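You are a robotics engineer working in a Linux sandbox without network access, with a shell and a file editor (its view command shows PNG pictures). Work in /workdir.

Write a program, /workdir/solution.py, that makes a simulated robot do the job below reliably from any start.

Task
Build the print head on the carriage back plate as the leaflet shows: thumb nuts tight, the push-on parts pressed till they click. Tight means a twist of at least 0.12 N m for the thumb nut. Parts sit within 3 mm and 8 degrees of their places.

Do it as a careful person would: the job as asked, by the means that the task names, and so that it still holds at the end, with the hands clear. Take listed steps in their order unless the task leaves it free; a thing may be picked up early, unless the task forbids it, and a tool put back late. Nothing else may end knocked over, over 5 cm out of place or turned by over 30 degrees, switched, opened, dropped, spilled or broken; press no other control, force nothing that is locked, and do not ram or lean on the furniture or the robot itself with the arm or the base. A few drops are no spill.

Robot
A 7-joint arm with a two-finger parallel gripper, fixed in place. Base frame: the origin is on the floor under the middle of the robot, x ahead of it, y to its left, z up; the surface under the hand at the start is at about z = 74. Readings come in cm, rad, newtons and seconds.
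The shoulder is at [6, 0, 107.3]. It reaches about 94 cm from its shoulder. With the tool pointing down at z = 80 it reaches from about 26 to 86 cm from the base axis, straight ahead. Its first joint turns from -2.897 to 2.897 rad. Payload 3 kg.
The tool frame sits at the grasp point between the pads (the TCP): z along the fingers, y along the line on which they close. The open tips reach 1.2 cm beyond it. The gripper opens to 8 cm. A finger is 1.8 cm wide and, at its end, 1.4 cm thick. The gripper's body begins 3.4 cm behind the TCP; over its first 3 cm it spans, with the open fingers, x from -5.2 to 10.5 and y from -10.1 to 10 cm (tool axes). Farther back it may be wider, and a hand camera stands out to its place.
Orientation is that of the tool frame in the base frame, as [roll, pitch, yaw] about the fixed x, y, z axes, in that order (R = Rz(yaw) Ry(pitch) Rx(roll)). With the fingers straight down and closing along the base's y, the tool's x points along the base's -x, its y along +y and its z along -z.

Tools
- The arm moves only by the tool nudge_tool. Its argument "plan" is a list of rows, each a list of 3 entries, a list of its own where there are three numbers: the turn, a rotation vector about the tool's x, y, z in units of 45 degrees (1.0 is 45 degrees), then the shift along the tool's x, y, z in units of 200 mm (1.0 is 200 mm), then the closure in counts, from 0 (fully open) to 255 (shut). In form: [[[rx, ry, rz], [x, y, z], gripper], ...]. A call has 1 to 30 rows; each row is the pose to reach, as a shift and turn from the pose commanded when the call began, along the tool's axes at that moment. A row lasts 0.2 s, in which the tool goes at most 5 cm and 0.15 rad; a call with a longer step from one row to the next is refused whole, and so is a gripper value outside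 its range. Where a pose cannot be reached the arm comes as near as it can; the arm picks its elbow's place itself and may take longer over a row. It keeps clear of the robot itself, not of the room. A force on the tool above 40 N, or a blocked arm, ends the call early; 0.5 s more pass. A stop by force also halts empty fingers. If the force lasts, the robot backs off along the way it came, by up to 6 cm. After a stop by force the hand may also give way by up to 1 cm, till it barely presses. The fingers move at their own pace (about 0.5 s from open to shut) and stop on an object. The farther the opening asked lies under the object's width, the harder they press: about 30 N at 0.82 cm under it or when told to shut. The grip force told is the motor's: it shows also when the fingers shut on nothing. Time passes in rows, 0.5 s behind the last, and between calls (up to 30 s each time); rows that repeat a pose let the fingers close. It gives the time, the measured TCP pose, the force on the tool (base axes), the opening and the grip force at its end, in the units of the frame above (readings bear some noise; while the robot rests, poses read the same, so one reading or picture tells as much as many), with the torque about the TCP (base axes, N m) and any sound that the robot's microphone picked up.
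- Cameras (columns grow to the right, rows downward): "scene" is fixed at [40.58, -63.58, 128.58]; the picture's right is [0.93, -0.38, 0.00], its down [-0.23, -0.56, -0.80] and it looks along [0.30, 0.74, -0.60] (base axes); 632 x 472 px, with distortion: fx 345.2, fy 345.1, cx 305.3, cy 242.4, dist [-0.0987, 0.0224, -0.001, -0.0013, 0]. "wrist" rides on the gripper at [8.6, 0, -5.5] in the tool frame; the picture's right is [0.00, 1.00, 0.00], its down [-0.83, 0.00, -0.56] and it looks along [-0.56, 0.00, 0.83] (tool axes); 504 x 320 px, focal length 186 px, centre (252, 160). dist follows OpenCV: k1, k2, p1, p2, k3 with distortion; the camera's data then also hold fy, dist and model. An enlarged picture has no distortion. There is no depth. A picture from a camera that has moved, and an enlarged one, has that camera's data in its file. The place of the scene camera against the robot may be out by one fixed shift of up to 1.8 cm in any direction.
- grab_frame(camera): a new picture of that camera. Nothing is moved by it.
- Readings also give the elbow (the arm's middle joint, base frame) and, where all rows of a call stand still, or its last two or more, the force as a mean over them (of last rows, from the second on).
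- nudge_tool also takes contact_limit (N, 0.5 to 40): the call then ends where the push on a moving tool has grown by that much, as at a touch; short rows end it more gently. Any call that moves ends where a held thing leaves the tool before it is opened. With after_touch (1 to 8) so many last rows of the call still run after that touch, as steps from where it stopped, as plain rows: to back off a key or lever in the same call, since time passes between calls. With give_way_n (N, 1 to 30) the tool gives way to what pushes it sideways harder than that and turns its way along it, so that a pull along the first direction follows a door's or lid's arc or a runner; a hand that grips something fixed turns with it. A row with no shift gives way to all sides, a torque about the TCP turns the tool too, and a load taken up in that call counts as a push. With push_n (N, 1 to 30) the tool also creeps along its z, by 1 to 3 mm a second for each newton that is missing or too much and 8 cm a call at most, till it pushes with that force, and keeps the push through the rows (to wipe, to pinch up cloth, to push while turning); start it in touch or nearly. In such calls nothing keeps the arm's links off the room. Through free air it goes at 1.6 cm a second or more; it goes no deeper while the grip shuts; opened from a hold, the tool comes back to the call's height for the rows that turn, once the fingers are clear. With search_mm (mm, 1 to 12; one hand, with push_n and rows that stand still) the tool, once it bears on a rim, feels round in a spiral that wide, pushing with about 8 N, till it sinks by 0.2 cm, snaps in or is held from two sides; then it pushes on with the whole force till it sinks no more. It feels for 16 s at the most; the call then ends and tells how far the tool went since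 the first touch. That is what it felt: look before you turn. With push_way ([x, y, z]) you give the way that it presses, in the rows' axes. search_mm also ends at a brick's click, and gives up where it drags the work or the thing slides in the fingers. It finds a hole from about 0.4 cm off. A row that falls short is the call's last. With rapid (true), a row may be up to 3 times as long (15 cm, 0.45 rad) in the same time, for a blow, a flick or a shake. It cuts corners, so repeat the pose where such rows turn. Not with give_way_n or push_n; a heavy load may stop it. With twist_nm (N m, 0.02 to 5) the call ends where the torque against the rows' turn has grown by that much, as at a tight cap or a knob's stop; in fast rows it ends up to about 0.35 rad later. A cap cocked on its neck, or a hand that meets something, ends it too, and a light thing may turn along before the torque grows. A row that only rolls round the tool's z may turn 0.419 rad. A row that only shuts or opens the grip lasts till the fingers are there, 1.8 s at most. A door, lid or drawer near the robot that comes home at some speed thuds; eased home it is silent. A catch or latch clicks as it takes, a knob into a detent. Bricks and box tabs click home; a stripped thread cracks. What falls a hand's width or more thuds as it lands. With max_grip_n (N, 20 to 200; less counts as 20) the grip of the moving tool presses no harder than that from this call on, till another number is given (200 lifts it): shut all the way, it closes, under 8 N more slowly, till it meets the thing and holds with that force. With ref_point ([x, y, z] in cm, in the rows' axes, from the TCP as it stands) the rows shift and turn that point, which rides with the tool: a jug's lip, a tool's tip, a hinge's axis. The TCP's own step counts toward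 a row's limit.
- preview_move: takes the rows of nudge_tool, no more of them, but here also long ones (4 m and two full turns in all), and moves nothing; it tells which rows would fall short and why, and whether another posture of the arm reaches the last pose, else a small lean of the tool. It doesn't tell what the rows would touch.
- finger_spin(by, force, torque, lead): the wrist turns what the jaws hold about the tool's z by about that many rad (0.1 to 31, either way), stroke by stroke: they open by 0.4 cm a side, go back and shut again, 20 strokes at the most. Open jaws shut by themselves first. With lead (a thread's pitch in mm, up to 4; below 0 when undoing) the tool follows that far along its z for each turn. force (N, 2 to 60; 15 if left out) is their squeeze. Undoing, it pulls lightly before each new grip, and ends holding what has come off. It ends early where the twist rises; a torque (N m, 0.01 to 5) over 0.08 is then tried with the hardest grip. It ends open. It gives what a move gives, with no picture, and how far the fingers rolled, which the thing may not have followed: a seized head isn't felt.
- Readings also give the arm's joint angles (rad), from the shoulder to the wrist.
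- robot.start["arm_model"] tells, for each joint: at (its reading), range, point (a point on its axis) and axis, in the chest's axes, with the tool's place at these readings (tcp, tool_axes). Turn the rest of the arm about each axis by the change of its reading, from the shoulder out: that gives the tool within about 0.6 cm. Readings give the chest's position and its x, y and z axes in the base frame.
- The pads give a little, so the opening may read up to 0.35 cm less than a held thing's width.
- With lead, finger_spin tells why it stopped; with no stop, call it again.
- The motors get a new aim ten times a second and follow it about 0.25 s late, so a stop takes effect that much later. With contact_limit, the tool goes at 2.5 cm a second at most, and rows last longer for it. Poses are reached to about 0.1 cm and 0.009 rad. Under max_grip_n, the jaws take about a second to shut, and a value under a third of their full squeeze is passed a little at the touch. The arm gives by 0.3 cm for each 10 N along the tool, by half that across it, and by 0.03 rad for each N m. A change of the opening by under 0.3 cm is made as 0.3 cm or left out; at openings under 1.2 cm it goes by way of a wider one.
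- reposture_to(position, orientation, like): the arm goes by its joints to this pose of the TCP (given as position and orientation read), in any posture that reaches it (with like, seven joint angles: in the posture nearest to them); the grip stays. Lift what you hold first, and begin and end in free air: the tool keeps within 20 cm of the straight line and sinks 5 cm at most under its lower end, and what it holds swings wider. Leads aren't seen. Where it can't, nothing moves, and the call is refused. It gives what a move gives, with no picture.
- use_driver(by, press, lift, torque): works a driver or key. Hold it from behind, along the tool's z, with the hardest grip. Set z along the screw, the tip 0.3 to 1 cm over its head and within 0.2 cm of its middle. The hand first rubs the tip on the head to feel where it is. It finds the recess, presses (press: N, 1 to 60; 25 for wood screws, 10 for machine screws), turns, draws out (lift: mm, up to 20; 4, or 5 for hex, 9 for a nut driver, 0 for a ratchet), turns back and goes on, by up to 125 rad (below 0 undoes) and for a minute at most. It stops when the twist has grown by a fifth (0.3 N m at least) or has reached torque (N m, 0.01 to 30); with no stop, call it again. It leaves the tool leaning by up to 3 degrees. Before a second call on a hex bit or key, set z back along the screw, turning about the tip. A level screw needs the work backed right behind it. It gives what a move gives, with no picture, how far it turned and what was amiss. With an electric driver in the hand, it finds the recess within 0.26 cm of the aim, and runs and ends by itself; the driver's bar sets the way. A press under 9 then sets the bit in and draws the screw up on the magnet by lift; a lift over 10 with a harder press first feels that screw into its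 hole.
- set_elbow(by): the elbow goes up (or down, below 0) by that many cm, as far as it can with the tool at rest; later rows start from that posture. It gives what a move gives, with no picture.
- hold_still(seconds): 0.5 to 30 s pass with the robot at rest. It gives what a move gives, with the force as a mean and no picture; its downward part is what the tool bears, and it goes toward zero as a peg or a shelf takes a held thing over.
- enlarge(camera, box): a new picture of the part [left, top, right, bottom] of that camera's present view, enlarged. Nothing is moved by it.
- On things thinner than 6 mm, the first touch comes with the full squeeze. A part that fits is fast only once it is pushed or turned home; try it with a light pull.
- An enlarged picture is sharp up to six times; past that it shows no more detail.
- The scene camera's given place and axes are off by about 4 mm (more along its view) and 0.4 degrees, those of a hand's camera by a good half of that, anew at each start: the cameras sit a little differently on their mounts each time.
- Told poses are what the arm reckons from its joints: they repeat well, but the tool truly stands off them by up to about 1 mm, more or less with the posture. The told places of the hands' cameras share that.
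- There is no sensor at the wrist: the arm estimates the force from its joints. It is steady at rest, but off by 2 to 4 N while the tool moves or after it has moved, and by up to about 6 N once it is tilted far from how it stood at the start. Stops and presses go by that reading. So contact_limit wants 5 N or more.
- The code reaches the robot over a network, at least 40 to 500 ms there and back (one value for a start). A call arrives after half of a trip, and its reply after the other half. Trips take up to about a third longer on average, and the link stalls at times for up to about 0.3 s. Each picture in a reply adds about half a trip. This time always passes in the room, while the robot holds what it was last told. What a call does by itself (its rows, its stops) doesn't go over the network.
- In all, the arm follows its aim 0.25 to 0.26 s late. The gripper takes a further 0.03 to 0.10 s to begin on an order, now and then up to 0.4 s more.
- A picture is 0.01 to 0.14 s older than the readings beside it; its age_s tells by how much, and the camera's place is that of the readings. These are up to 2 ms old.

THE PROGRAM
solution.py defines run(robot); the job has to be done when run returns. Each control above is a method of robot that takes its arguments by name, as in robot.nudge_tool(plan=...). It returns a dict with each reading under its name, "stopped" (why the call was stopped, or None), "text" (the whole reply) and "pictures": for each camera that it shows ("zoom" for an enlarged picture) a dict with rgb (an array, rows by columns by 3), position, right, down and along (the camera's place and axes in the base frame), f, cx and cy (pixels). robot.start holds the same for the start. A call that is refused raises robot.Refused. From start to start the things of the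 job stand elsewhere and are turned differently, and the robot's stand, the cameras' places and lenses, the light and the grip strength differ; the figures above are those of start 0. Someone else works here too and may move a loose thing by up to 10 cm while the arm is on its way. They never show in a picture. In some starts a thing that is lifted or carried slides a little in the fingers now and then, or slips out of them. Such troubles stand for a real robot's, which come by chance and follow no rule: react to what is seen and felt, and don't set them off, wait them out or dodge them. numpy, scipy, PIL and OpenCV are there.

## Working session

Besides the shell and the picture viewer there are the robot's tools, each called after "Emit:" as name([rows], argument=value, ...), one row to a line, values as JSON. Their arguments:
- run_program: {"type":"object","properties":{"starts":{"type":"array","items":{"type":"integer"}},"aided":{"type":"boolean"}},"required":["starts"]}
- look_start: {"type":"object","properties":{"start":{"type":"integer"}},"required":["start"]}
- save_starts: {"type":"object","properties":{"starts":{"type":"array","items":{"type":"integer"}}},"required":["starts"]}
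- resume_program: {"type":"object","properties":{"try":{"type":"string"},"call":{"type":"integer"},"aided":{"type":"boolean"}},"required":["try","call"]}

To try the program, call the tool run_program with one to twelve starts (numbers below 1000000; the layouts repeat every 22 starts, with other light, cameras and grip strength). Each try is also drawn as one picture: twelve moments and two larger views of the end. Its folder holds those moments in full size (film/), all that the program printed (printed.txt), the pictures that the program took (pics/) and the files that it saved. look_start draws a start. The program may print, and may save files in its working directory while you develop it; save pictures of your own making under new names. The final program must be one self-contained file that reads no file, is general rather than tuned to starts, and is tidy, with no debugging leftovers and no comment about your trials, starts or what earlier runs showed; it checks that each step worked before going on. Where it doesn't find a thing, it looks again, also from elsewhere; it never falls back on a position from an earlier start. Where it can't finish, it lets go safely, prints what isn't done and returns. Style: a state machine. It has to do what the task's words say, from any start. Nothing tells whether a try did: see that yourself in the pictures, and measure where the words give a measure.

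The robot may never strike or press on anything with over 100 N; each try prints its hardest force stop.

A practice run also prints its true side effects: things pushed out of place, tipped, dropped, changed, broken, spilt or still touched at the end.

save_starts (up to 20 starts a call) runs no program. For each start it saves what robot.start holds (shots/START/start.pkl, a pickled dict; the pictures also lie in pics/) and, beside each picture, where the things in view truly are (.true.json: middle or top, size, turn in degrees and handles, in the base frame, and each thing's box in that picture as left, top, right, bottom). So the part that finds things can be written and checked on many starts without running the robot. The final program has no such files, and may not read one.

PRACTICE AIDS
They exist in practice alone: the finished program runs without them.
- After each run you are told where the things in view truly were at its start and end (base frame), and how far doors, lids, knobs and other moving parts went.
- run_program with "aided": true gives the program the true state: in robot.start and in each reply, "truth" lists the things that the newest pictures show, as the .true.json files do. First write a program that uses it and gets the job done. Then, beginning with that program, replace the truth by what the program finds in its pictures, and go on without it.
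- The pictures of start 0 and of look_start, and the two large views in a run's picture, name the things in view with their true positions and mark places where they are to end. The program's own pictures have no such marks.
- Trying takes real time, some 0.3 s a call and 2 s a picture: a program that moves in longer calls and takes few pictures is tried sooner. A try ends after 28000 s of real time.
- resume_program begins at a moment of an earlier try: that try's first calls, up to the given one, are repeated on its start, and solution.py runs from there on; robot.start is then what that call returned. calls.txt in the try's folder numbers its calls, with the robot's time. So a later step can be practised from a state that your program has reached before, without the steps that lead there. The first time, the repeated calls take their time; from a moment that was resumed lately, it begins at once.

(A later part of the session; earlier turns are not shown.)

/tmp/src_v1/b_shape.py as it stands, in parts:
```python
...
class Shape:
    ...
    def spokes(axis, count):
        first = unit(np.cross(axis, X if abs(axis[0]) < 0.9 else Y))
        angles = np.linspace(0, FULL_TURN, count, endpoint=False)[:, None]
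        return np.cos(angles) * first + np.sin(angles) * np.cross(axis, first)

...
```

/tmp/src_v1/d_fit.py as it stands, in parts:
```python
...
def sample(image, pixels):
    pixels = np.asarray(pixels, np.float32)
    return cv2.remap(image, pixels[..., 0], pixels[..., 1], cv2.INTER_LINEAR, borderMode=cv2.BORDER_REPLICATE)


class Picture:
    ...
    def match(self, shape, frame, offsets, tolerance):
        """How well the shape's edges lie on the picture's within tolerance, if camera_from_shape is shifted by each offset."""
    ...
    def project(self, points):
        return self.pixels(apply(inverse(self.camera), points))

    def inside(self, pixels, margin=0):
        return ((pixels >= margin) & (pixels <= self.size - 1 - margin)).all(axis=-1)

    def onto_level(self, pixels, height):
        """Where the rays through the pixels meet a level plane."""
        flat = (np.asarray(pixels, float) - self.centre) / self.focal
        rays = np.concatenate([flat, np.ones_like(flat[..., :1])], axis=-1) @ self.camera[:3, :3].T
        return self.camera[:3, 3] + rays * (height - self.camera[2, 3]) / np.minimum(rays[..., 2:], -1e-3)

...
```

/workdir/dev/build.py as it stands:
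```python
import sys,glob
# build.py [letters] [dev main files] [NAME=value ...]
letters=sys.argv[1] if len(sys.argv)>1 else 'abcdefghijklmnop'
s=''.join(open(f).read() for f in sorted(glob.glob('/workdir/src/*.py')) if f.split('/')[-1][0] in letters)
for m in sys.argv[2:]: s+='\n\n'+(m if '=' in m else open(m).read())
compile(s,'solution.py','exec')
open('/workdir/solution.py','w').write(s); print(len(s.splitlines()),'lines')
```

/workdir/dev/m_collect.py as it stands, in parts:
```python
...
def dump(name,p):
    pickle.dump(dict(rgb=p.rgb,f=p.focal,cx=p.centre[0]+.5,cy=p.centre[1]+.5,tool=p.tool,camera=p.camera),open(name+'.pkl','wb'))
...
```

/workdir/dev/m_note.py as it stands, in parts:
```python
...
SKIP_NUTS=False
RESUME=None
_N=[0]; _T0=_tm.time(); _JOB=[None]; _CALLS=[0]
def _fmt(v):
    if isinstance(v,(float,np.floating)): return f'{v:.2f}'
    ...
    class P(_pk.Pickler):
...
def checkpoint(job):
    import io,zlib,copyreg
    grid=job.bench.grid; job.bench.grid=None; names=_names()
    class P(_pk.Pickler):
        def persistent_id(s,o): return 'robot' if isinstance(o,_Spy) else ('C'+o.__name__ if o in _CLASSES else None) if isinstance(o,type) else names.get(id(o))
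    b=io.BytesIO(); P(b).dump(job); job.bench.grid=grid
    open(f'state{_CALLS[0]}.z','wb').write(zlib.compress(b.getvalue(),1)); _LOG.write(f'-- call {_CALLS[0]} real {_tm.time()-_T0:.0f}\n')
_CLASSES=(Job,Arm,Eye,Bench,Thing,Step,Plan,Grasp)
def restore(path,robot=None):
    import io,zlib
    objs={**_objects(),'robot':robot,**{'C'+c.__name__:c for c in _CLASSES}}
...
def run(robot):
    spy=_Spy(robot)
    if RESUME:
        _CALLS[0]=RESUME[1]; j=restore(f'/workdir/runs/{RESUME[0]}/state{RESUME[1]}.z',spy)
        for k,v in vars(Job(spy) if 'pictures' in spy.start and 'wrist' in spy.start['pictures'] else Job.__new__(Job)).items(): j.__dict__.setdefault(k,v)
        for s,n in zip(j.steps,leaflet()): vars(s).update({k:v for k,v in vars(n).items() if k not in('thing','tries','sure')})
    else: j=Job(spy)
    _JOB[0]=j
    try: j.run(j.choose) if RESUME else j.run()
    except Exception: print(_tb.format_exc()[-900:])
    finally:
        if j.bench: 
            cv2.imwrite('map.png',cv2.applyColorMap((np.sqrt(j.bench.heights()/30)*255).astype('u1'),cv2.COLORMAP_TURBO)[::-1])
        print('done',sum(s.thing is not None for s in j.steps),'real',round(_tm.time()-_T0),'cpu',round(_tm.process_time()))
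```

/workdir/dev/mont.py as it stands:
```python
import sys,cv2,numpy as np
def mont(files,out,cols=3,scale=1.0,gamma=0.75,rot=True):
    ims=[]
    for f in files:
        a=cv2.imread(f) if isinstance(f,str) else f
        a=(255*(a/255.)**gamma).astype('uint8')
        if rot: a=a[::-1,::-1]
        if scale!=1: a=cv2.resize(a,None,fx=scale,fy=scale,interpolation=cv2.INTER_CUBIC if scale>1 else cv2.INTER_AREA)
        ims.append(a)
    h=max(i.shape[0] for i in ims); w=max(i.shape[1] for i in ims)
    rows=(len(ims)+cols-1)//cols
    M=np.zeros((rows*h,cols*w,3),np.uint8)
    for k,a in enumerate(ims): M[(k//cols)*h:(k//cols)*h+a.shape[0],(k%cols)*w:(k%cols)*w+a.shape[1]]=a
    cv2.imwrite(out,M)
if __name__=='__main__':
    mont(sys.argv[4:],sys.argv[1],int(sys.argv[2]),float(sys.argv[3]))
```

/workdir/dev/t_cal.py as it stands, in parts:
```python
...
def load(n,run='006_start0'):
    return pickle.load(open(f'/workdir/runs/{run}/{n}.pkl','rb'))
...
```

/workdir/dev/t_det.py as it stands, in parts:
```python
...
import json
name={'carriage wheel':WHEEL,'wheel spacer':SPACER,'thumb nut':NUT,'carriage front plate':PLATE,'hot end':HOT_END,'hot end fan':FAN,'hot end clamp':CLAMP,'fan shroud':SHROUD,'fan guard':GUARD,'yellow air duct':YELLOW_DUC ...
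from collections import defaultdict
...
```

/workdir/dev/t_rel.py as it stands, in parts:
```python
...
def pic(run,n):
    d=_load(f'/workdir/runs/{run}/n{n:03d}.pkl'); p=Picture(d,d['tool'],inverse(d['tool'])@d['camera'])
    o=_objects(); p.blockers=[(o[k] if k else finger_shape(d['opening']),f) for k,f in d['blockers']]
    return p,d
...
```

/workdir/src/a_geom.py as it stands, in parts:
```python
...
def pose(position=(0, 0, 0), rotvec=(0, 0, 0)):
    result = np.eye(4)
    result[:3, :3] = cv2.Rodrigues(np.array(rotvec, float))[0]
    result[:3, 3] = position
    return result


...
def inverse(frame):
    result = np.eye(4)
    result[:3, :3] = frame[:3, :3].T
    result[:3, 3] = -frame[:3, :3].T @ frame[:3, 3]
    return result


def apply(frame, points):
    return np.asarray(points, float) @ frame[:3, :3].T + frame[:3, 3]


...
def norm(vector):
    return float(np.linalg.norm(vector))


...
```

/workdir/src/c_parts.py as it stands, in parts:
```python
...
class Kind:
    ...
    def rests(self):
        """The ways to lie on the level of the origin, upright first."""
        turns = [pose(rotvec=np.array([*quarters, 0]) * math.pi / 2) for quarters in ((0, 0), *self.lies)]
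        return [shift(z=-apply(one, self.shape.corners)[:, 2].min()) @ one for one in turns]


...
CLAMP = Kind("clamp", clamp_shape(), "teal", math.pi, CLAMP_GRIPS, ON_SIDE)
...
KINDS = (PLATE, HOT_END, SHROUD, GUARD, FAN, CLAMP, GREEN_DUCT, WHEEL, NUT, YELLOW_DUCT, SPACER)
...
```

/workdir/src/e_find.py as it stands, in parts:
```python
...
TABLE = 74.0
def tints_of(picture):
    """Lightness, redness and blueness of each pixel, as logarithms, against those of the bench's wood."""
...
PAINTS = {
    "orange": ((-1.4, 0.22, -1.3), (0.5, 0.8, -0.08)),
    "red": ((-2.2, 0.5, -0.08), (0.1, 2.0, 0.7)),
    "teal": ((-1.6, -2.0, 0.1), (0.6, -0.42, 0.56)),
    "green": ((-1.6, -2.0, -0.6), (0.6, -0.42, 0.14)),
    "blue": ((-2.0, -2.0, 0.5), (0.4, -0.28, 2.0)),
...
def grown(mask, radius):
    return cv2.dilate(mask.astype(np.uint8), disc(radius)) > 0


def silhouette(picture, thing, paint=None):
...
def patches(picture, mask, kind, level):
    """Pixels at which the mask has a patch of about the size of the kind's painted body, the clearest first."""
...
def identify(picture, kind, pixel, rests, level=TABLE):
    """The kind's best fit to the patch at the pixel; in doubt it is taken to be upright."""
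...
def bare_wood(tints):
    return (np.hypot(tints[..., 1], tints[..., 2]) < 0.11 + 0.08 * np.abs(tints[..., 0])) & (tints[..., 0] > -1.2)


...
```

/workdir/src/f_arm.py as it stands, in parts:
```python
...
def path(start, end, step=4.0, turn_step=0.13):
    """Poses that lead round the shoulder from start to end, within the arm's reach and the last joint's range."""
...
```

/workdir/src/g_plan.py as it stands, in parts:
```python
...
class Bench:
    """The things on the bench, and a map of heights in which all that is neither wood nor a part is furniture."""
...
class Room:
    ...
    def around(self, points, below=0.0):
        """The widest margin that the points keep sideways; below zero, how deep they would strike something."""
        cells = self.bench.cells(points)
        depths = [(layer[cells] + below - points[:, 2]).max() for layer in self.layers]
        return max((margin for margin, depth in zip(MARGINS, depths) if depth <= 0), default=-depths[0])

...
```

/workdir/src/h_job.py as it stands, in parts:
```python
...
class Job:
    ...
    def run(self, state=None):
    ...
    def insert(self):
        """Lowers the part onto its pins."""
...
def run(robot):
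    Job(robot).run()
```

```bash
cd /workdir
grep -h -A3 "approach.*\(shift\|right\|drag\)" runs/0{17,18,19,20,21}_*/log.txt | grep "approach\|gripped" | awk '/approach/{a=$0;getline; print a " => " $3}' | sed 's/\[[^]]*\]//g' | awk '{ $1="";$2=""; print}' | awk '{k=$(NF-3); if (k!=0) print}' | head -20; ls runs | tr '\n' ' '; du -sh runs; df -h /workdir | tail -1; cat dev/t_rel.py; ls shots | tr '\n' ' '
```

```text
  thumb nut shift 0.87 0.28 0.35 0.20 => 1.89
  hot end shift 0.69 0.28 -0.52 1.00 => 2.11
  clamp shift 0.56 0.14 -0.35 1.00 => 2.68
  hot end shift -2.88 -0.49 0.87 1.00 => 2.08
  fan shift 1.23 0.28 -0.17 1.00 => 3.90
  hot end shift 1.49 0.00 0.87 0.20 => 2.09
  clamp shift -3.49 -0.38 -0.52 0.60 => 5.07
  green duct shift 0.61 0.28 0.17 1.00 => 2.18
  hot end shift 1.07 0.28 0.87 0.00 => 2.26
  yellow duct shift 0.23 0.00 -0.52 1.00 => 0.00
  yellow duct shift 0.09 0.14 -0.52 1.00 => 2.44
  fan shift -3.66 0.00 -0.52 0.60 => spacer
  fan shift -1.69 -0.63 -0.17 1.40 => 3.91
  guard shift 4.01 -0.38 0.52 0.60 => 3.91
002_start1 003_start0 004_start0 005_start0 006_start0 007_start0 008_start0 009_start0 010_start0 011_start1 011_start10 011_start14 011_start18 011_start3 011_start4 011_start6 011_start9 012_start0 013_start0 014_start0 015_start0 015_start1 016_start0 016_start1 016_start3 017_start0 017_start1 017_start3 017_start4 017_start6 017_start9 018_start0 018_start4 019_start3 020_start10 020_start11 020_start2 020_start5 020_start7 020_start8 021_start10 021_start12 021_start13 021_start14 021_start5 021_start9 3.0G	runs
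/dev/vda        252G  4.5G   77G   6% /
import sys,re,pickle,glob
sys.path.insert(0,'/workdir/dev'); from tools import *
src=open('/workdir/solution.py').read().replace("_LOG=open('log.txt','w')","_LOG=None"); exec(src)
np.set_printoptions(precision=2,suppress=True,linewidth=200)
def pic(run,n):
    d=_load(f'/workdir/runs/{run}/n{n:03d}.pkl'); p=Picture(d,d['tool'],inverse(d['tool'])@d['camera'])
    o=_objects(); p.blockers=[(o[k] if k else finger_shape(d['opening']),f) for k,f in d['blockers']]
    return p,d
def replies(run):
    out=[]
    for blk in open(f'/workdir/runs/{run}/replies.txt').read().split('#')[1:]:
        g=lambda k:eval(re.search(r'^'+k+r': (.*)',blk,re.M).group(1))
        out.append(dict(head=blk.split('\n')[0],t=g('time_s'),p=np.array(g('position')),o=g('orientation'),f=np.array(g('ft_force')),w=g('gripper_width'),text=blk))
    return out
if __name__=='__main__':
  for run in sys.argv[1:]:
    R=replies(run); held=None
    for line in open(f'/workdir/runs/{run}/log.txt'):
        w=line.split()
        if w[1]=='held': held=int(w[-1][1:])
        if w[1]=='CHECK' and w[2] in('spacer','wheel'):
            ph,dh=pic(run,held); pc,dc=pic(run,int(w[-1][1:]))
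            hold=inverse(ph.tool)@dh['things'][0][1]
            kind={k.name:k for k in KINDS}[w[2]]
            i=max(i for i,r in enumerate(R) if r['t']<=float(w[0])+.5)
            dtool=R[i-1]['p']-R[i]['p']; rel=shift(*dtool)@pc.tool
            f=fit_pose([pc],kind.shape,dc['things'][0][1],(1,1,1,.01,.01,.01),(3,2,2))
            start=dc['things'][0][1].copy(); start[2,3]=(rel@hold)[2,3]
            g=fit_pose([pc],kind.shape,start,(1,1,.001,.01,.01,.01),(5,3,2,2))
            print(run,w[2],'hold',hold[:3,3],'free',(inverse(rel)@f.frame)[:3,3]-hold[:3,3],'zfix',(inverse(rel)@g.frame)[:3,3]-hold[:3,3],'head %.2f'%math.atan2(-rel[0,1],rel[1,1]),R[i-1]['f'],R[i-2]['f'],R[i-1]['p']-R[i-2]['p'])
0 1 10 11 12 13 14 15 16 17 18 19 2 3 4 5 6 7 8 9 grep: runs/018_*/log.txt: No such file or directory
```

```bash
cd /workdir && python3 dev/mont.py /tmp/m.png 3 0.85 runs/021_start14/n00{6,7,9}.jpg runs/021_start14/n13{7,8}.jpg runs/021_start14/n004.jpg
```

```text
(no output)
```

View /tmp/m.png

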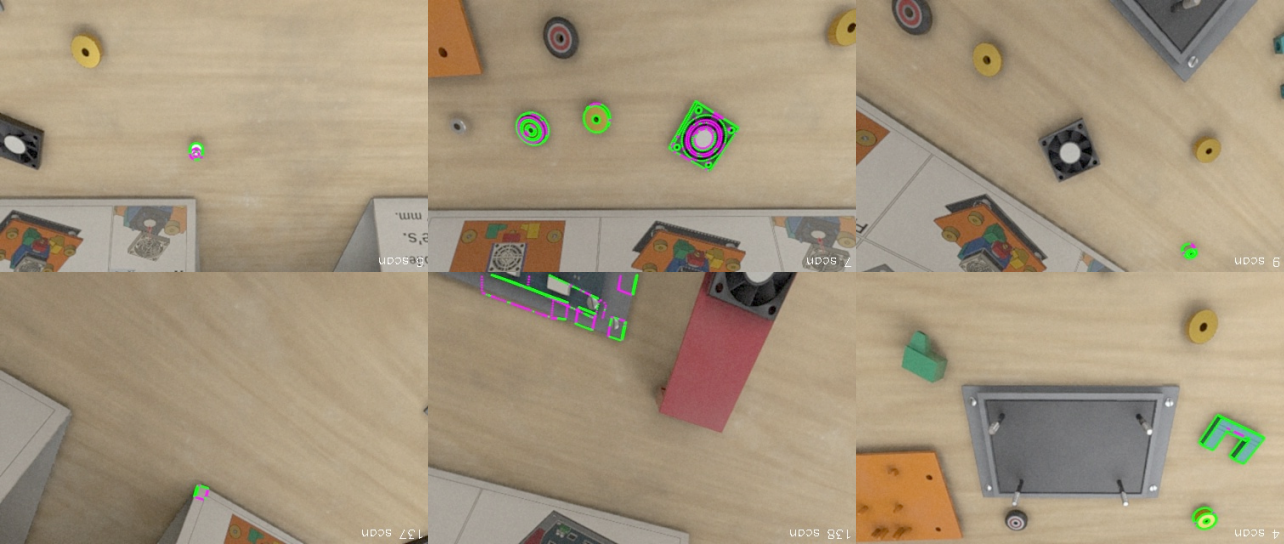

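```bash
cd /workdir && ls shots/3 shots/3/pics 2>/dev/null | head; python3 - <<'E'
import json,glob
for s in range(20):
    T={}
    for f in glob.glob(f'shots/{s}/**/*.true.json',recursive=True):
        d=json.load(open(f)); d=d if isinstance(d,list) else d.get('things',d)
        for t in d:
            m=t.get('middle') or t.get('top'); T[(t['name'],round(m[0]),round(m[1]))]=t
    if s==3: print(list(T.values())[0])
    print(s,len(T),end='; ')
E
for r in runs/0{16,17,19,20,21}_*; do echo -n "$r:$(grep -c ' scan ' $r/log.txt) "; done
```

```text
shots/3:
pics
start.pkl

shots/3/pics:
000_scene.json
000_scene.png
000_scene.true.json
000_wrist.json
000_wrist.png
runs/016_start0:9 runs/016_start1:13 runs/016_start3:10 runs/017_start0:15 runs/017_start1:18 runs/017_start3:11 runs/017_start4:17 runs/017_start6:15 runs/017_start9:23 runs/019_start3:20 runs/020_start10:9 runs/020_start11:10 runs/020_start2:11 runs/020_start5:11 runs/020_start7:11 runs/020_start8:14 runs/021_start10:13 runs/021_start12:9 runs/021_start13:10 runs/021_start14:44 runs/021_start5:10 runs/021_start9:9 Traceback (most recent call last):
  File "<stdin>", line 7, in <module>
TypeError: 'NoneType' object is not subscriptable
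```

```bash
cd /workdir && python3 - <<'E'
import json
d=json.load(open('shots/3/pics/000_scene.true.json')); print(type(d), str(d)[:900])
E
cat dev/tools.py | head -40
```

```text
<class 'dict'> {'time_s': 0.0, 'things': [{'name': 'carriage wheel', 'centre': [25.0, 39.3, 74.5], 'size': [2.4, 2.4, 1.0], 'yaw': -51.0, 'tilt': 0, 'foot_top_z': [74.0, 75.0], 'box': [271, 270, 278, 277]}, {'name': 'carriage wheel', 'centre': [27.3, 56.0, 74.5], 'size': [2.4, 2.4, 1.0], 'yaw': 80.0, 'tilt': 0, 'foot_top_z': [74.0, 75.0], 'box': [283, 241, 290, 247]}, {'name': 'carriage wheel', 'centre': [21.2, 43.5, 74.5], 'size': [2.4, 2.4, 1.0], 'yaw': -123.0, 'tilt': 0, 'foot_top_z': [74.0, 75.0], 'box': [261, 262, 268, 268]}, {'name': 'carriage wheel', 'centre': [30.8, 59.3, 74.5], 'size': [2.4, 2.4, 1.0], 'yaw': 135.0, 'tilt': 0, 'foot_top_z': [74.0, 75.0], 'box': [293, 237, 301, 241]}, {'name': 'carriage front plate', 'centre': [50.2, 27.5, 75.4], 'size': [13.6, 9.8, 2.8], 'yaw': -60.0, 'tilt': 0, 'foot_top_z': [74.0, 76.8], 'box': [330, 281, 386, 322]}, {'name': 'hot end', 'centre': [36.4, 30.5
import pickle,sys,glob,os,time
sys.path.insert(0,'/workdir/dev')
from mont import mont
def use(*names):
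    g=sys._getframe(1).f_globals
    for n in names:
        f=glob.glob(f'/workdir/src/{n}_*.py')[0]
        exec(compile(open(f).read(),f,'exec'),g)
def overlay(pic,items,scale=2,crop=None):
    import cv2,numpy as np
    im=cv2.resize((255*(pic.rgb[...,::-1]/255.)**0.75).astype('uint8'),None,fx=scale,fy=scale,interpolation=cv2.INTER_CUBIC)
    for shape,frame in items:
        pts,px,n=pic.visible_edges(shape,frame)
        if not len(pts): continue
        off,w=pic.nearest_edges(px,n,2)
        for p,o,ww in zip(px,off,w):
            c=(0,255,0) if (ww>0 and abs(o)<1.2) else (255,0,255)
            cv2.circle(im,tuple(int(round(((v+0.5)*scale-0.5)*16)) for v in p),14,c,-1,cv2.LINE_AA,4)
    return im
def loadp(path):
    import numpy as np
    g=sys._getframe(1).f_globals; d=pickle.load(open(path,'rb'))
    return g['Picture'](d,d['tool'],g['inverse'](d['tool'])@d['camera'])
```

```bash
cd /workdir && python3 - <<'E'
import sys; sys.path.insert(0,'dev'); from ed import *
sub('dev/m_note.py',"RESUME=None\n","RESUME=None\nONLY_SURVEY=False\n")
sub('dev/m_note.py',"_LOG.write(f'-- call {_CALLS[0]} real {_tm.time()-_T0:.0f}\\n')\n","_LOG.write(f'-- call {_CALLS[0]} real {_tm.time()-_T0:.0f}\\n')\n    if ONLY_SURVEY: raise StopIteration\n")
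sub('dev/m_note.py',"    except Exception: print","    except StopIteration: pass\n    except Exception: print")
E
python3 dev/build.py abcdefgh dev/m_note.py ONLY_SURVEY=True
```

```text
2102 lines
```

Emit:
run_program(starts=[15,16,17,18,19], aided=true)

```text
start 15: the program ran to its end; ended at 47 s after 32 calls; force stops 0; side effects: none; picture: runs/022_start15/film.png
truly, at the start (base frame, cm): wheel spacer middle [56.0, 43.4, 74.5], turned 173.0 degrees; carriage wheel middle [50.4, 34.0, 74.5], turned 65.0 degrees; carriage wheel middle [58.1, 47.5, 74.5], turned -68.0 degrees; carriage wheel middle [47.6, 23.1, 74.5], turned 176.0 degrees; wheel spacer middle [42.9, 15.2, 74.5], turned -161.0 degrees; carriage wheel middle [75.2, 47.6, 74.5], turned 123.0 degrees; carriage front plate middle [57.2, 8.3, 75.4], turned -92.0 degrees; hot end middle [69.2, 12.8, 75.1], turned -86.0 degrees; hot end fan middle [75.5, 26.8, 74.5], turned -174.0 degrees; thumb nut middle [72.4, 21.1, 74.6], turned -67.0 degrees; thumb nut middle [61.8, 41.6, 74.6], turned -78.0 degrees; thumb nut middle [73.3, 41.9, 74.6], turned 106.0 degrees; thumb nut middle [76.2, 35.0, 74.6], turned 129.0 degrees; hot end clamp middle [76.3, 3.8, 74.5], turned -130.0 degrees; fan shroud middle [68.2, -1.7, 76.3], turned -135.0 degrees; fan guard middle [39.7, 35.2, 74.4], turned -134.0 degrees
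truly, at the end (base frame, cm): wheel spacer middle [56.0, 43.4, 74.5], turned 173.0 degrees; carriage wheel middle [50.4, 34.0, 74.5], turned 65.0 degrees; wheel spacer middle [69.5, 17.4, 74.5], turned -44.0 degrees; carriage wheel middle [58.1, 47.5, 74.5], turned -68.0 degrees; wheel spacer middle [66.9, 4.2, 74.5], turned 133.0 degrees; carriage wheel middle [47.6, 23.1, 74.5], turned 176.0 degrees; wheel spacer middle [42.9, 15.2, 74.5], turned -161.0 degrees; carriage wheel middle [75.2, 47.6, 74.5], turned 123.0 degrees; carriage front plate middle [57.2, 8.3, 75.4], turned -92.0 degrees; hot end middle [69.2, 12.8, 75.1], turned -86.0 degrees; hot end fan middle [75.5, 26.8, 74.5], turned -174.0 degrees; thumb nut middle [72.4, 21.1, 74.6], turned -67.0 degrees; thumb nut middle [61.8, 41.6, 74.6], turned -78.0 degrees; thumb nut middle [73.3, 41.9, 74.6], turned 106.0 degrees; thumb nut middle [76.2, 35.0, 74.6], turned 129.0 degrees; hot end clamp middle [76.3, 3.8, 74.5], turned -130.0 degrees
done 0 real 60 cpu 15

start 16: the program ran to its end; ended at 38 s after 30 calls; force stops 0; side effects: none; picture: runs/022_start16/film.png
truly, at the start (base frame, cm): wheel spacer middle [45.0, 15.1, 74.5], turned 95.0 degrees; carriage wheel middle [44.3, 30.3, 74.5], turned 153.0 degrees; wheel spacer middle [77.1, 26.8, 74.5], turned 82.0 degrees; carriage wheel middle [49.8, 27.9, 74.5], turned -1.0 degrees; carriage wheel middle [44.2, 20.2, 74.5], turned 143.0 degrees; wheel spacer middle [60.0, 4.7, 74.5], turned 94.0 degrees; carriage wheel middle [69.7, 23.8, 74.5], turned 173.0 degrees; carriage front plate middle [44.8, 2.0, 75.4], turned 92.0 degrees; hot end middle [60.9, -8.0, 75.1], turned -44.0 degrees; hot end fan middle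 [71.1, 3.7, 74.5], turned -57.0 degrees; thumb nut middle [61.9, 31.2, 74.6], turned 58.0 degrees; thumb nut middle [72.5, 11.5, 74.6], turned 78.0 degrees; thumb nut middle [77.4, 32.6, 74.6], turned -19.0 degrees; thumb nut middle [47.4, 37.4, 74.6], turned 85.0 degrees; hot end clamp middle [69.0, -15.2, 74.5], turned 173.0 degrees; fan shroud middle [70.3, -3.7, 76.3], turned -62.0 degrees
truly, at the end (base frame, cm): carriage wheel middle [44.3, 30.3, 74.5], turned 153.0 degrees; wheel spacer middle [77.1, 26.8, 74.5], turned 82.0 degrees; carriage wheel middle [49.8, 27.9, 74.5], turned -1.0 degrees; wheel spacer middle [79.0, 7.8, 74.5], turned -23.0 degrees; carriage wheel middle [44.2, 20.2, 74.5], turned 143.0 degrees; carriage wheel middle [69.7, 23.8, 74.5], turned 173.0 degrees; carriage front plate middle [44.8, 2.0, 75.4], turned 92.0 degrees; hot end middle [60.9, -8.0, 75.1], turned -44.0 degrees; hot end fan middle [71.1, 3.7, 74.5], turned -57.0 degrees; thumb nut middle [61.9, 31.2, 74.6], turned 58.0 degrees; thumb nut middle [72.5, 11.5, 74.6], turned 78.0 degrees; thumb nut middle [47.4, 37.4, 74.6], turned 85.0 degrees; hot end clamp middle [69.0, -15.2, 74.5], turned 173.0 degrees; fan shroud middle [70.3, -3.7, 76.3], turned -62.0 degrees; fan guard middle [69.4, 29.2, 74.4], turned 5.0 degrees; yellow air duct middle [76.7, -1.3, 75.1], turned -87.0 degrees
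done 0 real 49 cpu 13

start 17: the program ran to its end; ended at 49 s after 29 calls; force stops 0; side effects: none; picture: runs/022_start17/film.png
truly, at the start (base frame, cm): wheel spacer middle [32.7, 58.2, 74.5], turned -77.0 degrees; carriage wheel middle [34.0, 63.1, 74.5], turned 56.0 degrees; carriage wheel middle [34.4, 45.0, 74.5], turned -46.0 degrees; wheel spacer middle [44.9, 69.8, 74.5], turned 174.0 degrees; carriage wheel middle [39.7, 77.3, 74.5], turned -148.0 degrees; wheel spacer middle [36.6, 22.5, 74.5], turned -111.0 degrees; carriage wheel middle [39.4, 35.3, 74.5], turned -13.0 degrees; carriage front plate middle [52.9, 34.7, 75.4], turned -45.0 degrees; hot end middle [53.7, 59.4, 75.1], turned 8.0 degrees; hot end fan middle [24.4, 47.0, 74.5], turned 123.0 degrees; thumb nut middle [29.2, 52.8, 74.6], turned 159.0 degrees; thumb nut middle [53.7, 45.7, 74.6], turned -50.0 degrees; thumb nut middle [34.1, 79.5, 74.6], turned -165.0 degrees; thumb nut middle [20.2, 57.9, 74.6], turned -146.0 degrees; hot end clamp middle [38.9, 68.6, 74.5], turned 146.0 degrees; fan shroud middle [63.3, 50.3, 76.3], turned -131.0 degrees
truly, at the end (base frame, cm): carriage wheel middle [34.0, 63.1, 74.5], turned 56.0 degrees; carriage wheel middle [34.4, 45.0, 74.5], turned -46.0 degrees; wheel spacer middle [44.9, 69.8, 74.5], turned 174.0 degrees; carriage wheel middle [39.7, 77.3, 74.5], turned -148.0 degrees; carriage wheel middle [39.4, 35.3, 74.5], turned -13.0 degrees; carriage front plate middle [52.9, 34.7, 75.4], turned -45.0 degrees; hot end middle [53.7, 59.4, 75.1], turned 8.0 degrees; hot end fan middle [24.4, 47.0, 74.5], turned 123.0 degrees; thumb nut middle [29.2, 52.8, 74.6], turned 159.0 degrees; thumb nut middle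 [53.7, 45.7, 74.6], turned -50.0 degrees; thumb nut middle [34.1, 79.5, 74.6], turned -165.0 degrees; thumb nut middle [20.2, 57.9, 74.6], turned -146.0 degrees; hot end clamp middle [38.9, 68.6, 74.5], turned 146.0 degrees; fan shroud middle [63.3, 50.3, 76.3], turned -131.0 degrees; fan guard middle [31.9, 71.0, 74.4], turned -134.0 degrees; yellow air duct middle [72.9, 39.1, 75.1], turned 159.0 degrees
done 0 real 49 cpu 14

start 18: the program ran to its end; ended at 56 s after 31 calls; force stops 0; side effects: none; picture: runs/022_start18/film.png
truly, at the start (base frame, cm): wheel spacer middle [78.0, 32.3, 74.5], turned 104.0 degrees; carriage wheel middle [51.7, 37.6, 74.5], turned -11.0 degrees; wheel spacer middle [52.2, 32.5, 74.5], turned 88.0 degrees; carriage wheel middle [73.7, 44.1, 74.5], turned -3.0 degrees; wheel spacer middle [76.5, 23.6, 74.5], turned -53.0 degrees; carriage wheel middle [51.9, 25.6, 74.5], turned -114.0 degrees; wheel spacer middle [49.0, 44.0, 74.5], turned 153.0 degrees; carriage wheel middle [44.3, 25.0, 74.5], turned 70.0 degrees; carriage front plate middle [45.5, 12.3, 75.4], turned 45.0 degrees; hot end middle [67.8, 6.8, 75.1], turned 132.0 degrees; hot end fan middle [73.2, 30.5, 74.5], turned -92.0 degrees; thumb nut middle [72.7, 20.9, 74.6], turned 97.0 degrees; thumb nut middle [65.7, 16.2, 74.6], turned 128.0 degrees; thumb nut middle [67.5, 45.4, 74.6], turned -164.0 degrees; thumb nut middle [58.3, 45.4, 74.6], turned 140.0 degrees; hot end clamp middle [70.4, 51.3, 74.5], turned 84.0 degrees
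truly, at the end (base frame, cm): wheel spacer middle [78.0, 32.3, 74.5], turned 104.0 degrees; carriage wheel middle [51.7, 37.6, 74.5], turned -11.0 degrees; wheel spacer middle [52.2, 32.5, 74.5], turned 88.0 degrees; carriage wheel middle [73.7, 44.1, 74.5], turned -3.0 degrees; wheel spacer middle [76.5, 23.6, 74.5], turned -53.0 degrees; carriage wheel middle [51.9, 25.6, 74.5], turned -114.0 degrees; wheel spacer middle [49.0, 44.0, 74.5], turned 153.0 degrees; carriage wheel middle [44.3, 25.0, 74.5], turned 70.0 degrees; carriage front plate middle [45.5, 12.3, 75.4], turned 45.0 degrees; hot end middle [67.8, 6.8, 75.1], turned 132.0 degrees; hot end fan middle [73.2, 30.5, 74.5], turned -92.0 degrees; thumb nut middle [72.7, 20.9, 74.6], turned 97.0 degrees; thumb nut middle [65.7, 16.2, 74.6], turned 128.0 degrees; thumb nut middle [67.5, 45.4, 74.6], turned -164.0 degrees; thumb nut middle [58.3, 45.4, 74.6], turned 140.0 degrees; hot end clamp middle [70.4, 51.3, 74.5], turned 84.0 degrees
done 0 real 61 cpu 15

start 19: the program ran to its end; ended at 46 s after 29 calls; force stops 0; side effects: none; picture: runs/022_start19/film.png
truly, at the start (base frame, cm): wheel spacer middle [42.0, 23.1, 74.5], turned 147.0 degrees; carriage wheel middle [51.5, 18.6, 74.5], turned 128.0 degrees; wheel spacer middle [69.5, -6.8, 74.5], turned 27.0 degrees; carriage wheel middle [36.8, 23.8, 74.5], turned 132.0 degrees; wheel spacer middle [47.1, 12.5, 74.5], turned 173.0 degrees; carriage wheel middle [42.1, 27.5, 74.5], turned -147.0 degrees; wheel spacer middle [60.5, -10.7, 74.5], turned 73.0 degrees; carriage wheel middle [55.2, 27.6, 74.5], turned 125.0 degrees; carriage front plate middle [59.3, -1.1, 75.4], turned -91.0 degrees; hot end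 middle [70.3, 2.5, 75.1], turned -90.0 degrees; hot end fan middle [75.4, 19.5, 74.5], turned 103.0 degrees; thumb nut middle [42.0, 16.5, 74.6], turned 135.0 degrees; thumb nut middle [50.5, 28.1, 74.6], turned 69.0 degrees; thumb nut middle [71.0, 25.6, 74.6], turned -165.0 degrees; thumb nut middle [55.0, 34.3, 74.6], turned -44.0 degrees; hot end clamp middle [75.5, -9.0, 74.5], turned -35.0 degrees
truly, at the end (base frame, cm): carriage wheel middle [51.5, 18.6, 74.5], turned 128.0 degrees; wheel spacer middle [69.5, -6.8, 74.5], turned 27.0 degrees; carriage wheel middle [36.8, 23.8, 74.5], turned 132.0 degrees; carriage wheel middle [42.1, 27.5, 74.5], turned -147.0 degrees; wheel spacer middle [60.5, -10.7, 74.5], turned 73.0 degrees; carriage wheel middle [55.2, 27.6, 74.5], turned 125.0 degrees; carriage front plate middle [59.3, -1.1, 75.4], turned -91.0 degrees; hot end middle [70.3, 2.5, 75.1], turned -90.0 degrees; hot end fan middle [75.4, 19.5, 74.5], turned 103.0 degrees; thumb nut middle [42.0, 16.5, 74.6], turned 135.0 degrees; thumb nut middle [50.5, 28.1, 74.6], turned 69.0 degrees; thumb nut middle [71.0, 25.6, 74.6], turned -165.0 degrees; hot end clamp middle [75.5, -9.0, 74.5], turned -35.0 degrees; fan shroud middle [48.0, 5.7, 76.3], turned 82.0 degrees; fan guard middle [72.5, 35.7, 74.4], turned -17.0 degrees; yellow air duct middle [44.9, -15.9, 75.1], turned 110.0 degrees
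done 0 real 51 cpu 13
```

```bash
cd /workdir && cat > dev/t_feat.py <<'E'
import sys; sys.argv=sys.argv[:1]+sys.argv[1:]; __name__='x'
exec(open('/workdir/dev/t_rel.py').read())
import json
NAMES={'wheel spacer':'spacer','carriage wheel':'wheel','carriage front plate':'front plate','hot end':'hot end','hot end fan':'fan','thumb nut':'thumb nut','hot end clamp':'clamp','fan shroud':'shroud','fan guard':'guard','yellow air duct':'yellow duct','green air duct':'green duct'}
def truth(run):
    s=int(run.split('start')[1])%22; T=[]
    for f in glob.glob(f'/workdir/shots/{s}/pics/*.true.json'):
        T+=[(NAMES[t['name']],np.array(t['centre'])) for t in json.load(open(f))['things'] if t['name'] in NAMES]
    return T
def scans(run,limit=12):
    out=[]
    for line in open(f'/workdir/runs/{run}/log.txt'):
        w=line.split()
        if w[1]=='survey': break
        if w[1]=='scan': out.append(int(w[-1][1:]))
    return out[:limit]
def holder(run):
    for line in open(f'/workdir/runs/{run}/log.txt'):
        m=re.match(r'\d+ jig \[(.*?)\] (\S+)',line)
        if m: return pose([float(v) for v in m.group(1).split()],Z*float(m.group(2)))
RUNS=[r.split('/')[-1] for r in sorted(glob.glob('/workdir/runs/0[12]*_start*')) if r.split('/')[-1][:3] in('017','020','021','022')]
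def features(run):
    T=truth(run); b=Bench(holder(run)); rows=[]
    for n in scans(run):
        p,d=pic(run,n); p.blockers=[]
        tints=tints_of(p); wood=bare_wood(tints); taken=np.zeros(p.size[::-1],bool)
        for t in b.things: taken|=grown(silhouette(p,t),3)
        for kind in KINDS:
            low,high=PAINTS[kind.paint]; raw=((tints>low)&(tints<high)).all(axis=2)&~taken
            mask=ndimage.binary_fill_holes(raw)&~taken
            for pixel in patches(p,mask,kind,TABLE):
                place=p.onto_level(pixel,TABLE+1); around=p.project(place+(kind.radius+0.6)*Shape.spokes(Z,24))
                a=sample((wood|taken).astype(np.float32),around[None]).mean()
                if a<0.3: continue
                t=identify(p,kind,pixel,kind.rests if kind is CLAMP else kind.rests[:1])
                if t.share<0.4: continue
                body=silhouette(p,t,kind.paint); whole=silhouette(p,t); px=p.focal/norm(t.middle-p.camera[:3,3])
                ring=grown(whole,0.7*px)&~grown(whole,0.25*px)
                near=min(T,key=lambda x:norm((x[1]-t.middle)[:2])); dist=norm((near[1]-t.middle)[:2])
                rows.append(dict(run=run,n=n,kind=kind.name,share=t.share,raw=raw[body].mean(),fill=mask[body].mean(),inwood=wood[body].mean(),around=a,ring=(wood|taken)[ring].mean(),same=raw[ring].mean(),seen=p.inside(p.project(t.corners),2).mean(),near=near[0],dist=dist,pos=t.middle,rel=apply(inverse(b.holder.frame),t.middle),frame=t.frame))
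    return rows
if len(sys.argv)>1 and sys.argv[1]=='go':
    from multiprocessing import Pool
    import __main__; __main__.features=features; features.__module__='__main__'
    with Pool(2) as P: R=sum(P.map(features,RUNS,1),[])
    pickle.dump(R,open('/tmp/feat.pkl','wb')); print(len(R))
E
time OMP_NUM_THREADS=1 python3 dev/t_feat.py go
```

```text
2199
real	3m21.371s
user	4m52.761s
sys	0m1.395s
```

```bash
cd /workdir && cat > /tmp/a.py <<'E'
import pickle,numpy as np
np.set_printoptions(precision=2,suppress=True,linewidth=200)
R=[r for r in pickle.load(open('/tmp/feat.pkl','rb')) if r['share']>0.56 and r['seen']>0.7]
for k in sorted({r['kind'] for r in R}):
    G=[r for r in R if r['kind']==k]
    T=[r for r in G if r['near']==k and r['dist']<0.9]
    F=[r for r in G if not(r['near']==k and r['dist']<2.5)]
    print(k,len(T),'true pct(0,3,50):',*[f"{f}{np.percentile([r[f] for r in T],[0,3,50] if f not in('same','inwood') else [100,97,50])}" for f in('share','raw','ring','same','inwood')] if T else '')
    F2=[r for r in F if r['ring']>0.6 and r['raw']>0.25]
    print('   other',len(F),'passing',len(F2), 'overlapping a true:',sorted({(r['near']) for r in F2 if r['dist']<3.5}))
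E
python3 /tmp/a.py
```

```text
clamp 54 true pct(0,3,50): share[0.56 0.58 0.83] raw[0.59 0.68 0.81] ring[0.69 0.82 1.  ] same[0.24 0.11 0.  ] inwood[0.27 0.21 0.03]
   other 0 passing 0 overlapping a true: []
fan 40 true pct(0,3,50): share[0.7  0.79 0.87] raw[0.72 0.74 0.8 ] ring[0.98 1.   1.  ] same[0.1  0.01 0.  ] inwood[0.18 0.17 0.12]
   other 5 passing 1 overlapping a true: []
front plate 27 true pct(0,3,50): share[0.7  0.73 0.81] raw[0.9  0.94 0.99] ring[1. 1. 1.] same[0. 0. 0.] inwood[0. 0. 0.]
   other 0 passing 0 overlapping a true: []
green duct 2 true pct(0,3,50): share[0.92 0.92 0.95] raw[0.81 0.81 0.82] ring[1. 1. 1.] same[0. 0. 0.] inwood[0.03 0.03 0.03]
   other 36 passing 36 overlapping a true: []
guard 15 true pct(0,3,50): share[0.88 0.88 0.92] raw[0.73 0.74 0.78] ring[1. 1. 1.] same[0. 0. 0.] inwood[0.2  0.2  0.11]
   other 54 passing 31 overlapping a true: ['fan']
hot end 34 true pct(0,3,50): share[0.58 0.59 0.76] raw[0.43 0.48 0.73] ring[0.94 0.96 1.  ] same[0. 0. 0.] inwood[0.16 0.15 0.06]
   other 0 passing 0 overlapping a true: []
shroud 14 true pct(0,3,50): share[0.72 0.74 0.84] raw[0.64 0.65 0.71] ring[1. 1. 1.] same[0. 0. 0.] inwood[0.2  0.19 0.13]
   other 10 passing 10 overlapping a true: []
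spacer 146 true pct(0,3,50): share[0.58 0.61 0.78] raw[0.41 0.47 0.64] ring[0.99 1.   1.  ] same[0.01 0.   0.  ] inwood[0.6  0.5  0.35]
   other 364 passing 159 overlapping a true: ['guard', 'hot end', 'wheel']
thumb nut 186 true pct(0,3,50): share[0.72 0.78 0.95] raw[0.25 0.55 0.93] ring[1. 1. 1.] same[0. 0. 0.] inwood[0.4  0.04 0.01]
   other 4 passing 4 overlapping a true: []
wheel 184 true pct(0,3,50): share[0.57 0.63 0.76] raw[0.3  0.33 0.46] ring[1. 1. 1.] same[0.04 0.   0.  ] inwood[0.28 0.25 0.2 ]
   other 7 passing 4 overlapping a true: ['hot end']
yellow duct 4 true pct(0,3,50): share[0.73 0.74 0.83] raw[0.92 0.92 0.93] ring[1. 1. 1.] same[0. 0. 0.] inwood[0.01 0.01 0.  ]
   other 40 passing 40 overlapping a true: ['thumb nut']
```

```bash
cd /workdir && cat >> /tmp/a.py <<'E'
print('-----')
def show(L):
    for r in L: print(r['run'],r['n'],r['kind'],r['rel'][:2].round(1),*[f"{f} {r[f]:.2f}" for f in('share','raw','ring','same','inwood')],r['near'],round(r['dist'],1))
show([r for r in R if r['kind']=='guard' and r['near']=='fan' and r['dist']<2 and r['raw']>0.2][:6])
show([r for r in R if r['kind']=='yellow duct' and r['near']=='thumb nut' and r['dist']<2.5][:6])
show([r for r in R if r['kind']=='wheel' and r['near']!='wheel' and r['ring']>.6][:6])
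show([r for r in R if r['kind']=='fan' and r['near']!='fan'][:6])
show([r for r in R if r['kind']=='clamp' and r['ring']<.97][:8])
S=[r for r in R if r['kind']=='spacer' and not(r['near']=='spacer' and r['dist']<2) and r['raw']>.25]
print(np.histogram([r['ring'] for r in S],np.arange(0,1.05,.1))[0])
show([r for r in S if r['ring']>.6 and r['ring']<.97 and r['dist']>3.5][:12])
E
python3 /tmp/a.py | sed -n '/-----/,$p'
```

```text
-----
017_start0 8 guard [12.3  8.5] share 0.57 raw 0.22 ring 1.00 same 0.00 inwood 0.05 fan 0.2
020_start5 7 guard [-6.2 14.6] share 0.60 raw 0.23 ring 1.00 same 0.00 inwood 0.09 fan 0.1
020_start7 6 guard [-20.4   9.3] share 0.61 raw 0.21 ring 1.00 same 0.00 inwood 0.11 fan 0.1
020_start8 7 guard [-4.7 15.7] share 0.66 raw 0.22 ring 1.00 same 0.00 inwood 0.09 fan 0.2
021_start12 2 guard [ 16.1 -19.1] share 0.60 raw 0.21 ring 1.00 same 0.00 inwood 0.08 fan 0.2
021_start13 3 guard [14.7  0.5] share 0.62 raw 0.20 ring 1.00 same 0.00 inwood 0.08 fan 0.1
017_start4 8 yellow duct [ 6.5 14.3] share 0.64 raw 0.50 ring 0.97 same 0.01 inwood 0.42 thumb nut 0.7
017_start6 5 yellow duct [-12.4   4.6] share 0.60 raw 0.48 ring 1.00 same 0.00 inwood 0.40 thumb nut 0.2
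017_start6 7 yellow duct [-0.2 15.4] share 0.58 raw 0.51 ring 1.00 same 0.00 inwood 0.37 thumb nut 0.4
020_start10 5 yellow duct [-16.6   5.3] share 0.59 raw 0.46 ring 1.00 same 0.00 inwood 0.38 thumb nut 0.2
020_start11 5 yellow duct [-19.3   7.9] share 0.58 raw 0.47 ring 1.00 same 0.00 inwood 0.43 thumb nut 0.2
020_start5 4 yellow duct [-17.4  -0.9] share 0.57 raw 0.50 ring 1.00 same 0.00 inwood 0.43 thumb nut 0.4
017_start3 1 wheel [ 10.8 -18.7] share 0.57 raw 0.31 ring 0.75 same 0.22 inwood 0.49 hot end 0.6
017_start4 4 wheel [15.5  9.8] share 0.58 raw 0.40 ring 0.61 same 0.26 inwood 0.62 hot end 0.4
017_start9 1 wheel [  6.  -16.3] share 0.57 raw 0.36 ring 0.62 same 0.13 inwood 0.60 hot end 0.8
020_start2 2 wheel [ 12.  -20.4] share 0.66 raw 0.29 ring 0.65 same 0.16 inwood 0.25 hot end 0.8
020_start5 1 fan [ -9.6 -25.8] share 0.69 raw 0.24 ring 1.00 same 0.00 inwood 0.13 guard 0.1
020_start8 2 fan [ 12.  -21.4] share 0.79 raw 0.23 ring 1.00 same 0.00 inwood 0.22 spacer 16.1
021_start5 1 fan [ -9.3 -25.9] share 0.70 raw 0.23 ring 1.00 same 0.00 inwood 0.13 guard 0.1
022_start15 0 fan [ -8.9 -20.9] share 0.82 raw 0.22 ring 1.00 same 0.00 inwood 0.10 guard 0.2
022_start17 6 fan [-21.1   7.3] share 0.84 raw 0.26 ring 1.00 same 0.00 inwood 0.19 clamp 7.5
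017_start0 6 clamp [-10.2  14.9] share 0.59 raw 0.70 ring 0.82 same 0.12 inwood 0.20 clamp 0.0
017_start0 7 clamp [-10.1  15. ] share 0.57 raw 0.71 ring 0.93 same 0.01 inwood 0.16 clamp 0.2
017_start1 9 clamp [-2.3 16.3] share 0.63 raw 0.59 ring 0.87 same 0.05 inwood 0.27 clamp 0.6
017_start4 8 clamp [13.2 17.1] share 0.73 raw 0.68 ring 0.84 same 0.06 inwood 0.22 clamp 0.3
017_start9 8 clamp [16.  10.4] share 0.63 raw 0.72 ring 0.88 same 0.05 inwood 0.18 clamp 0.2
017_start9 8 clamp [15.6 11. ] share 0.61 raw 0.78 ring 0.89 same 0.03 inwood 0.13 clamp 0.6
020_start10 7 clamp [ 4.4 11.4] share 0.62 raw 0.69 ring 0.82 same 0.11 inwood 0.19 clamp 0.5
020_start11 7 clamp [ 0.2 11.7] share 0.58 raw 0.69 ring 0.81 same 0.16 inwood 0.15 clamp 1.0
[ 2 11 30 21 29 63 60 39  9 51]
017_start0 1 spacer [  0.2 -21. ] share 0.56 raw 0.73 ring 0.62 same 0.34 inwood 0.25 thumb nut 12.7
017_start4 1 spacer [  1.4 -13.8] share 0.58 raw 0.78 ring 0.62 same 0.32 inwood 0.26 wheel 8.5
017_start6 1 spacer [-17.2 -20.7] share 0.59 raw 0.65 ring 0.72 same 0.30 inwood 0.43 wheel 12.1
020_start10 7 spacer [-10.3  11.9] share 0.61 raw 0.72 ring 0.67 same 0.31 inwood 0.29 wheel 4.8
020_start11 5 spacer [-12.    9.4] share 0.58 raw 0.75 ring 0.68 same 0.33 inwood 0.31 wheel 4.4
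020_start7 7 spacer [-8.  12.9] share 0.58 raw 0.70 ring 0.72 same 0.30 inwood 0.31 thumb nut 5.8
021_start12 5 spacer [-12.4  -0.5] share 0.59 raw 0.65 ring 0.67 same 0.31 inwood 0.35 wheel 7.1
022_start17 5 spacer [-22.6   5.6] share 0.58 raw 0.72 ring 0.65 same 0.29 inwood 0.34 wheel 8.9
022_start19 6 spacer [-21.3  11.2] share 0.56 raw 0.72 ring 0.62 same 0.34 inwood 0.25 thumb nut 12.2
022_start19 7 spacer [13.9 13.5] share 0.60 raw 0.33 ring 0.80 same 0.22 inwood 0.41 hot end 3.7
```

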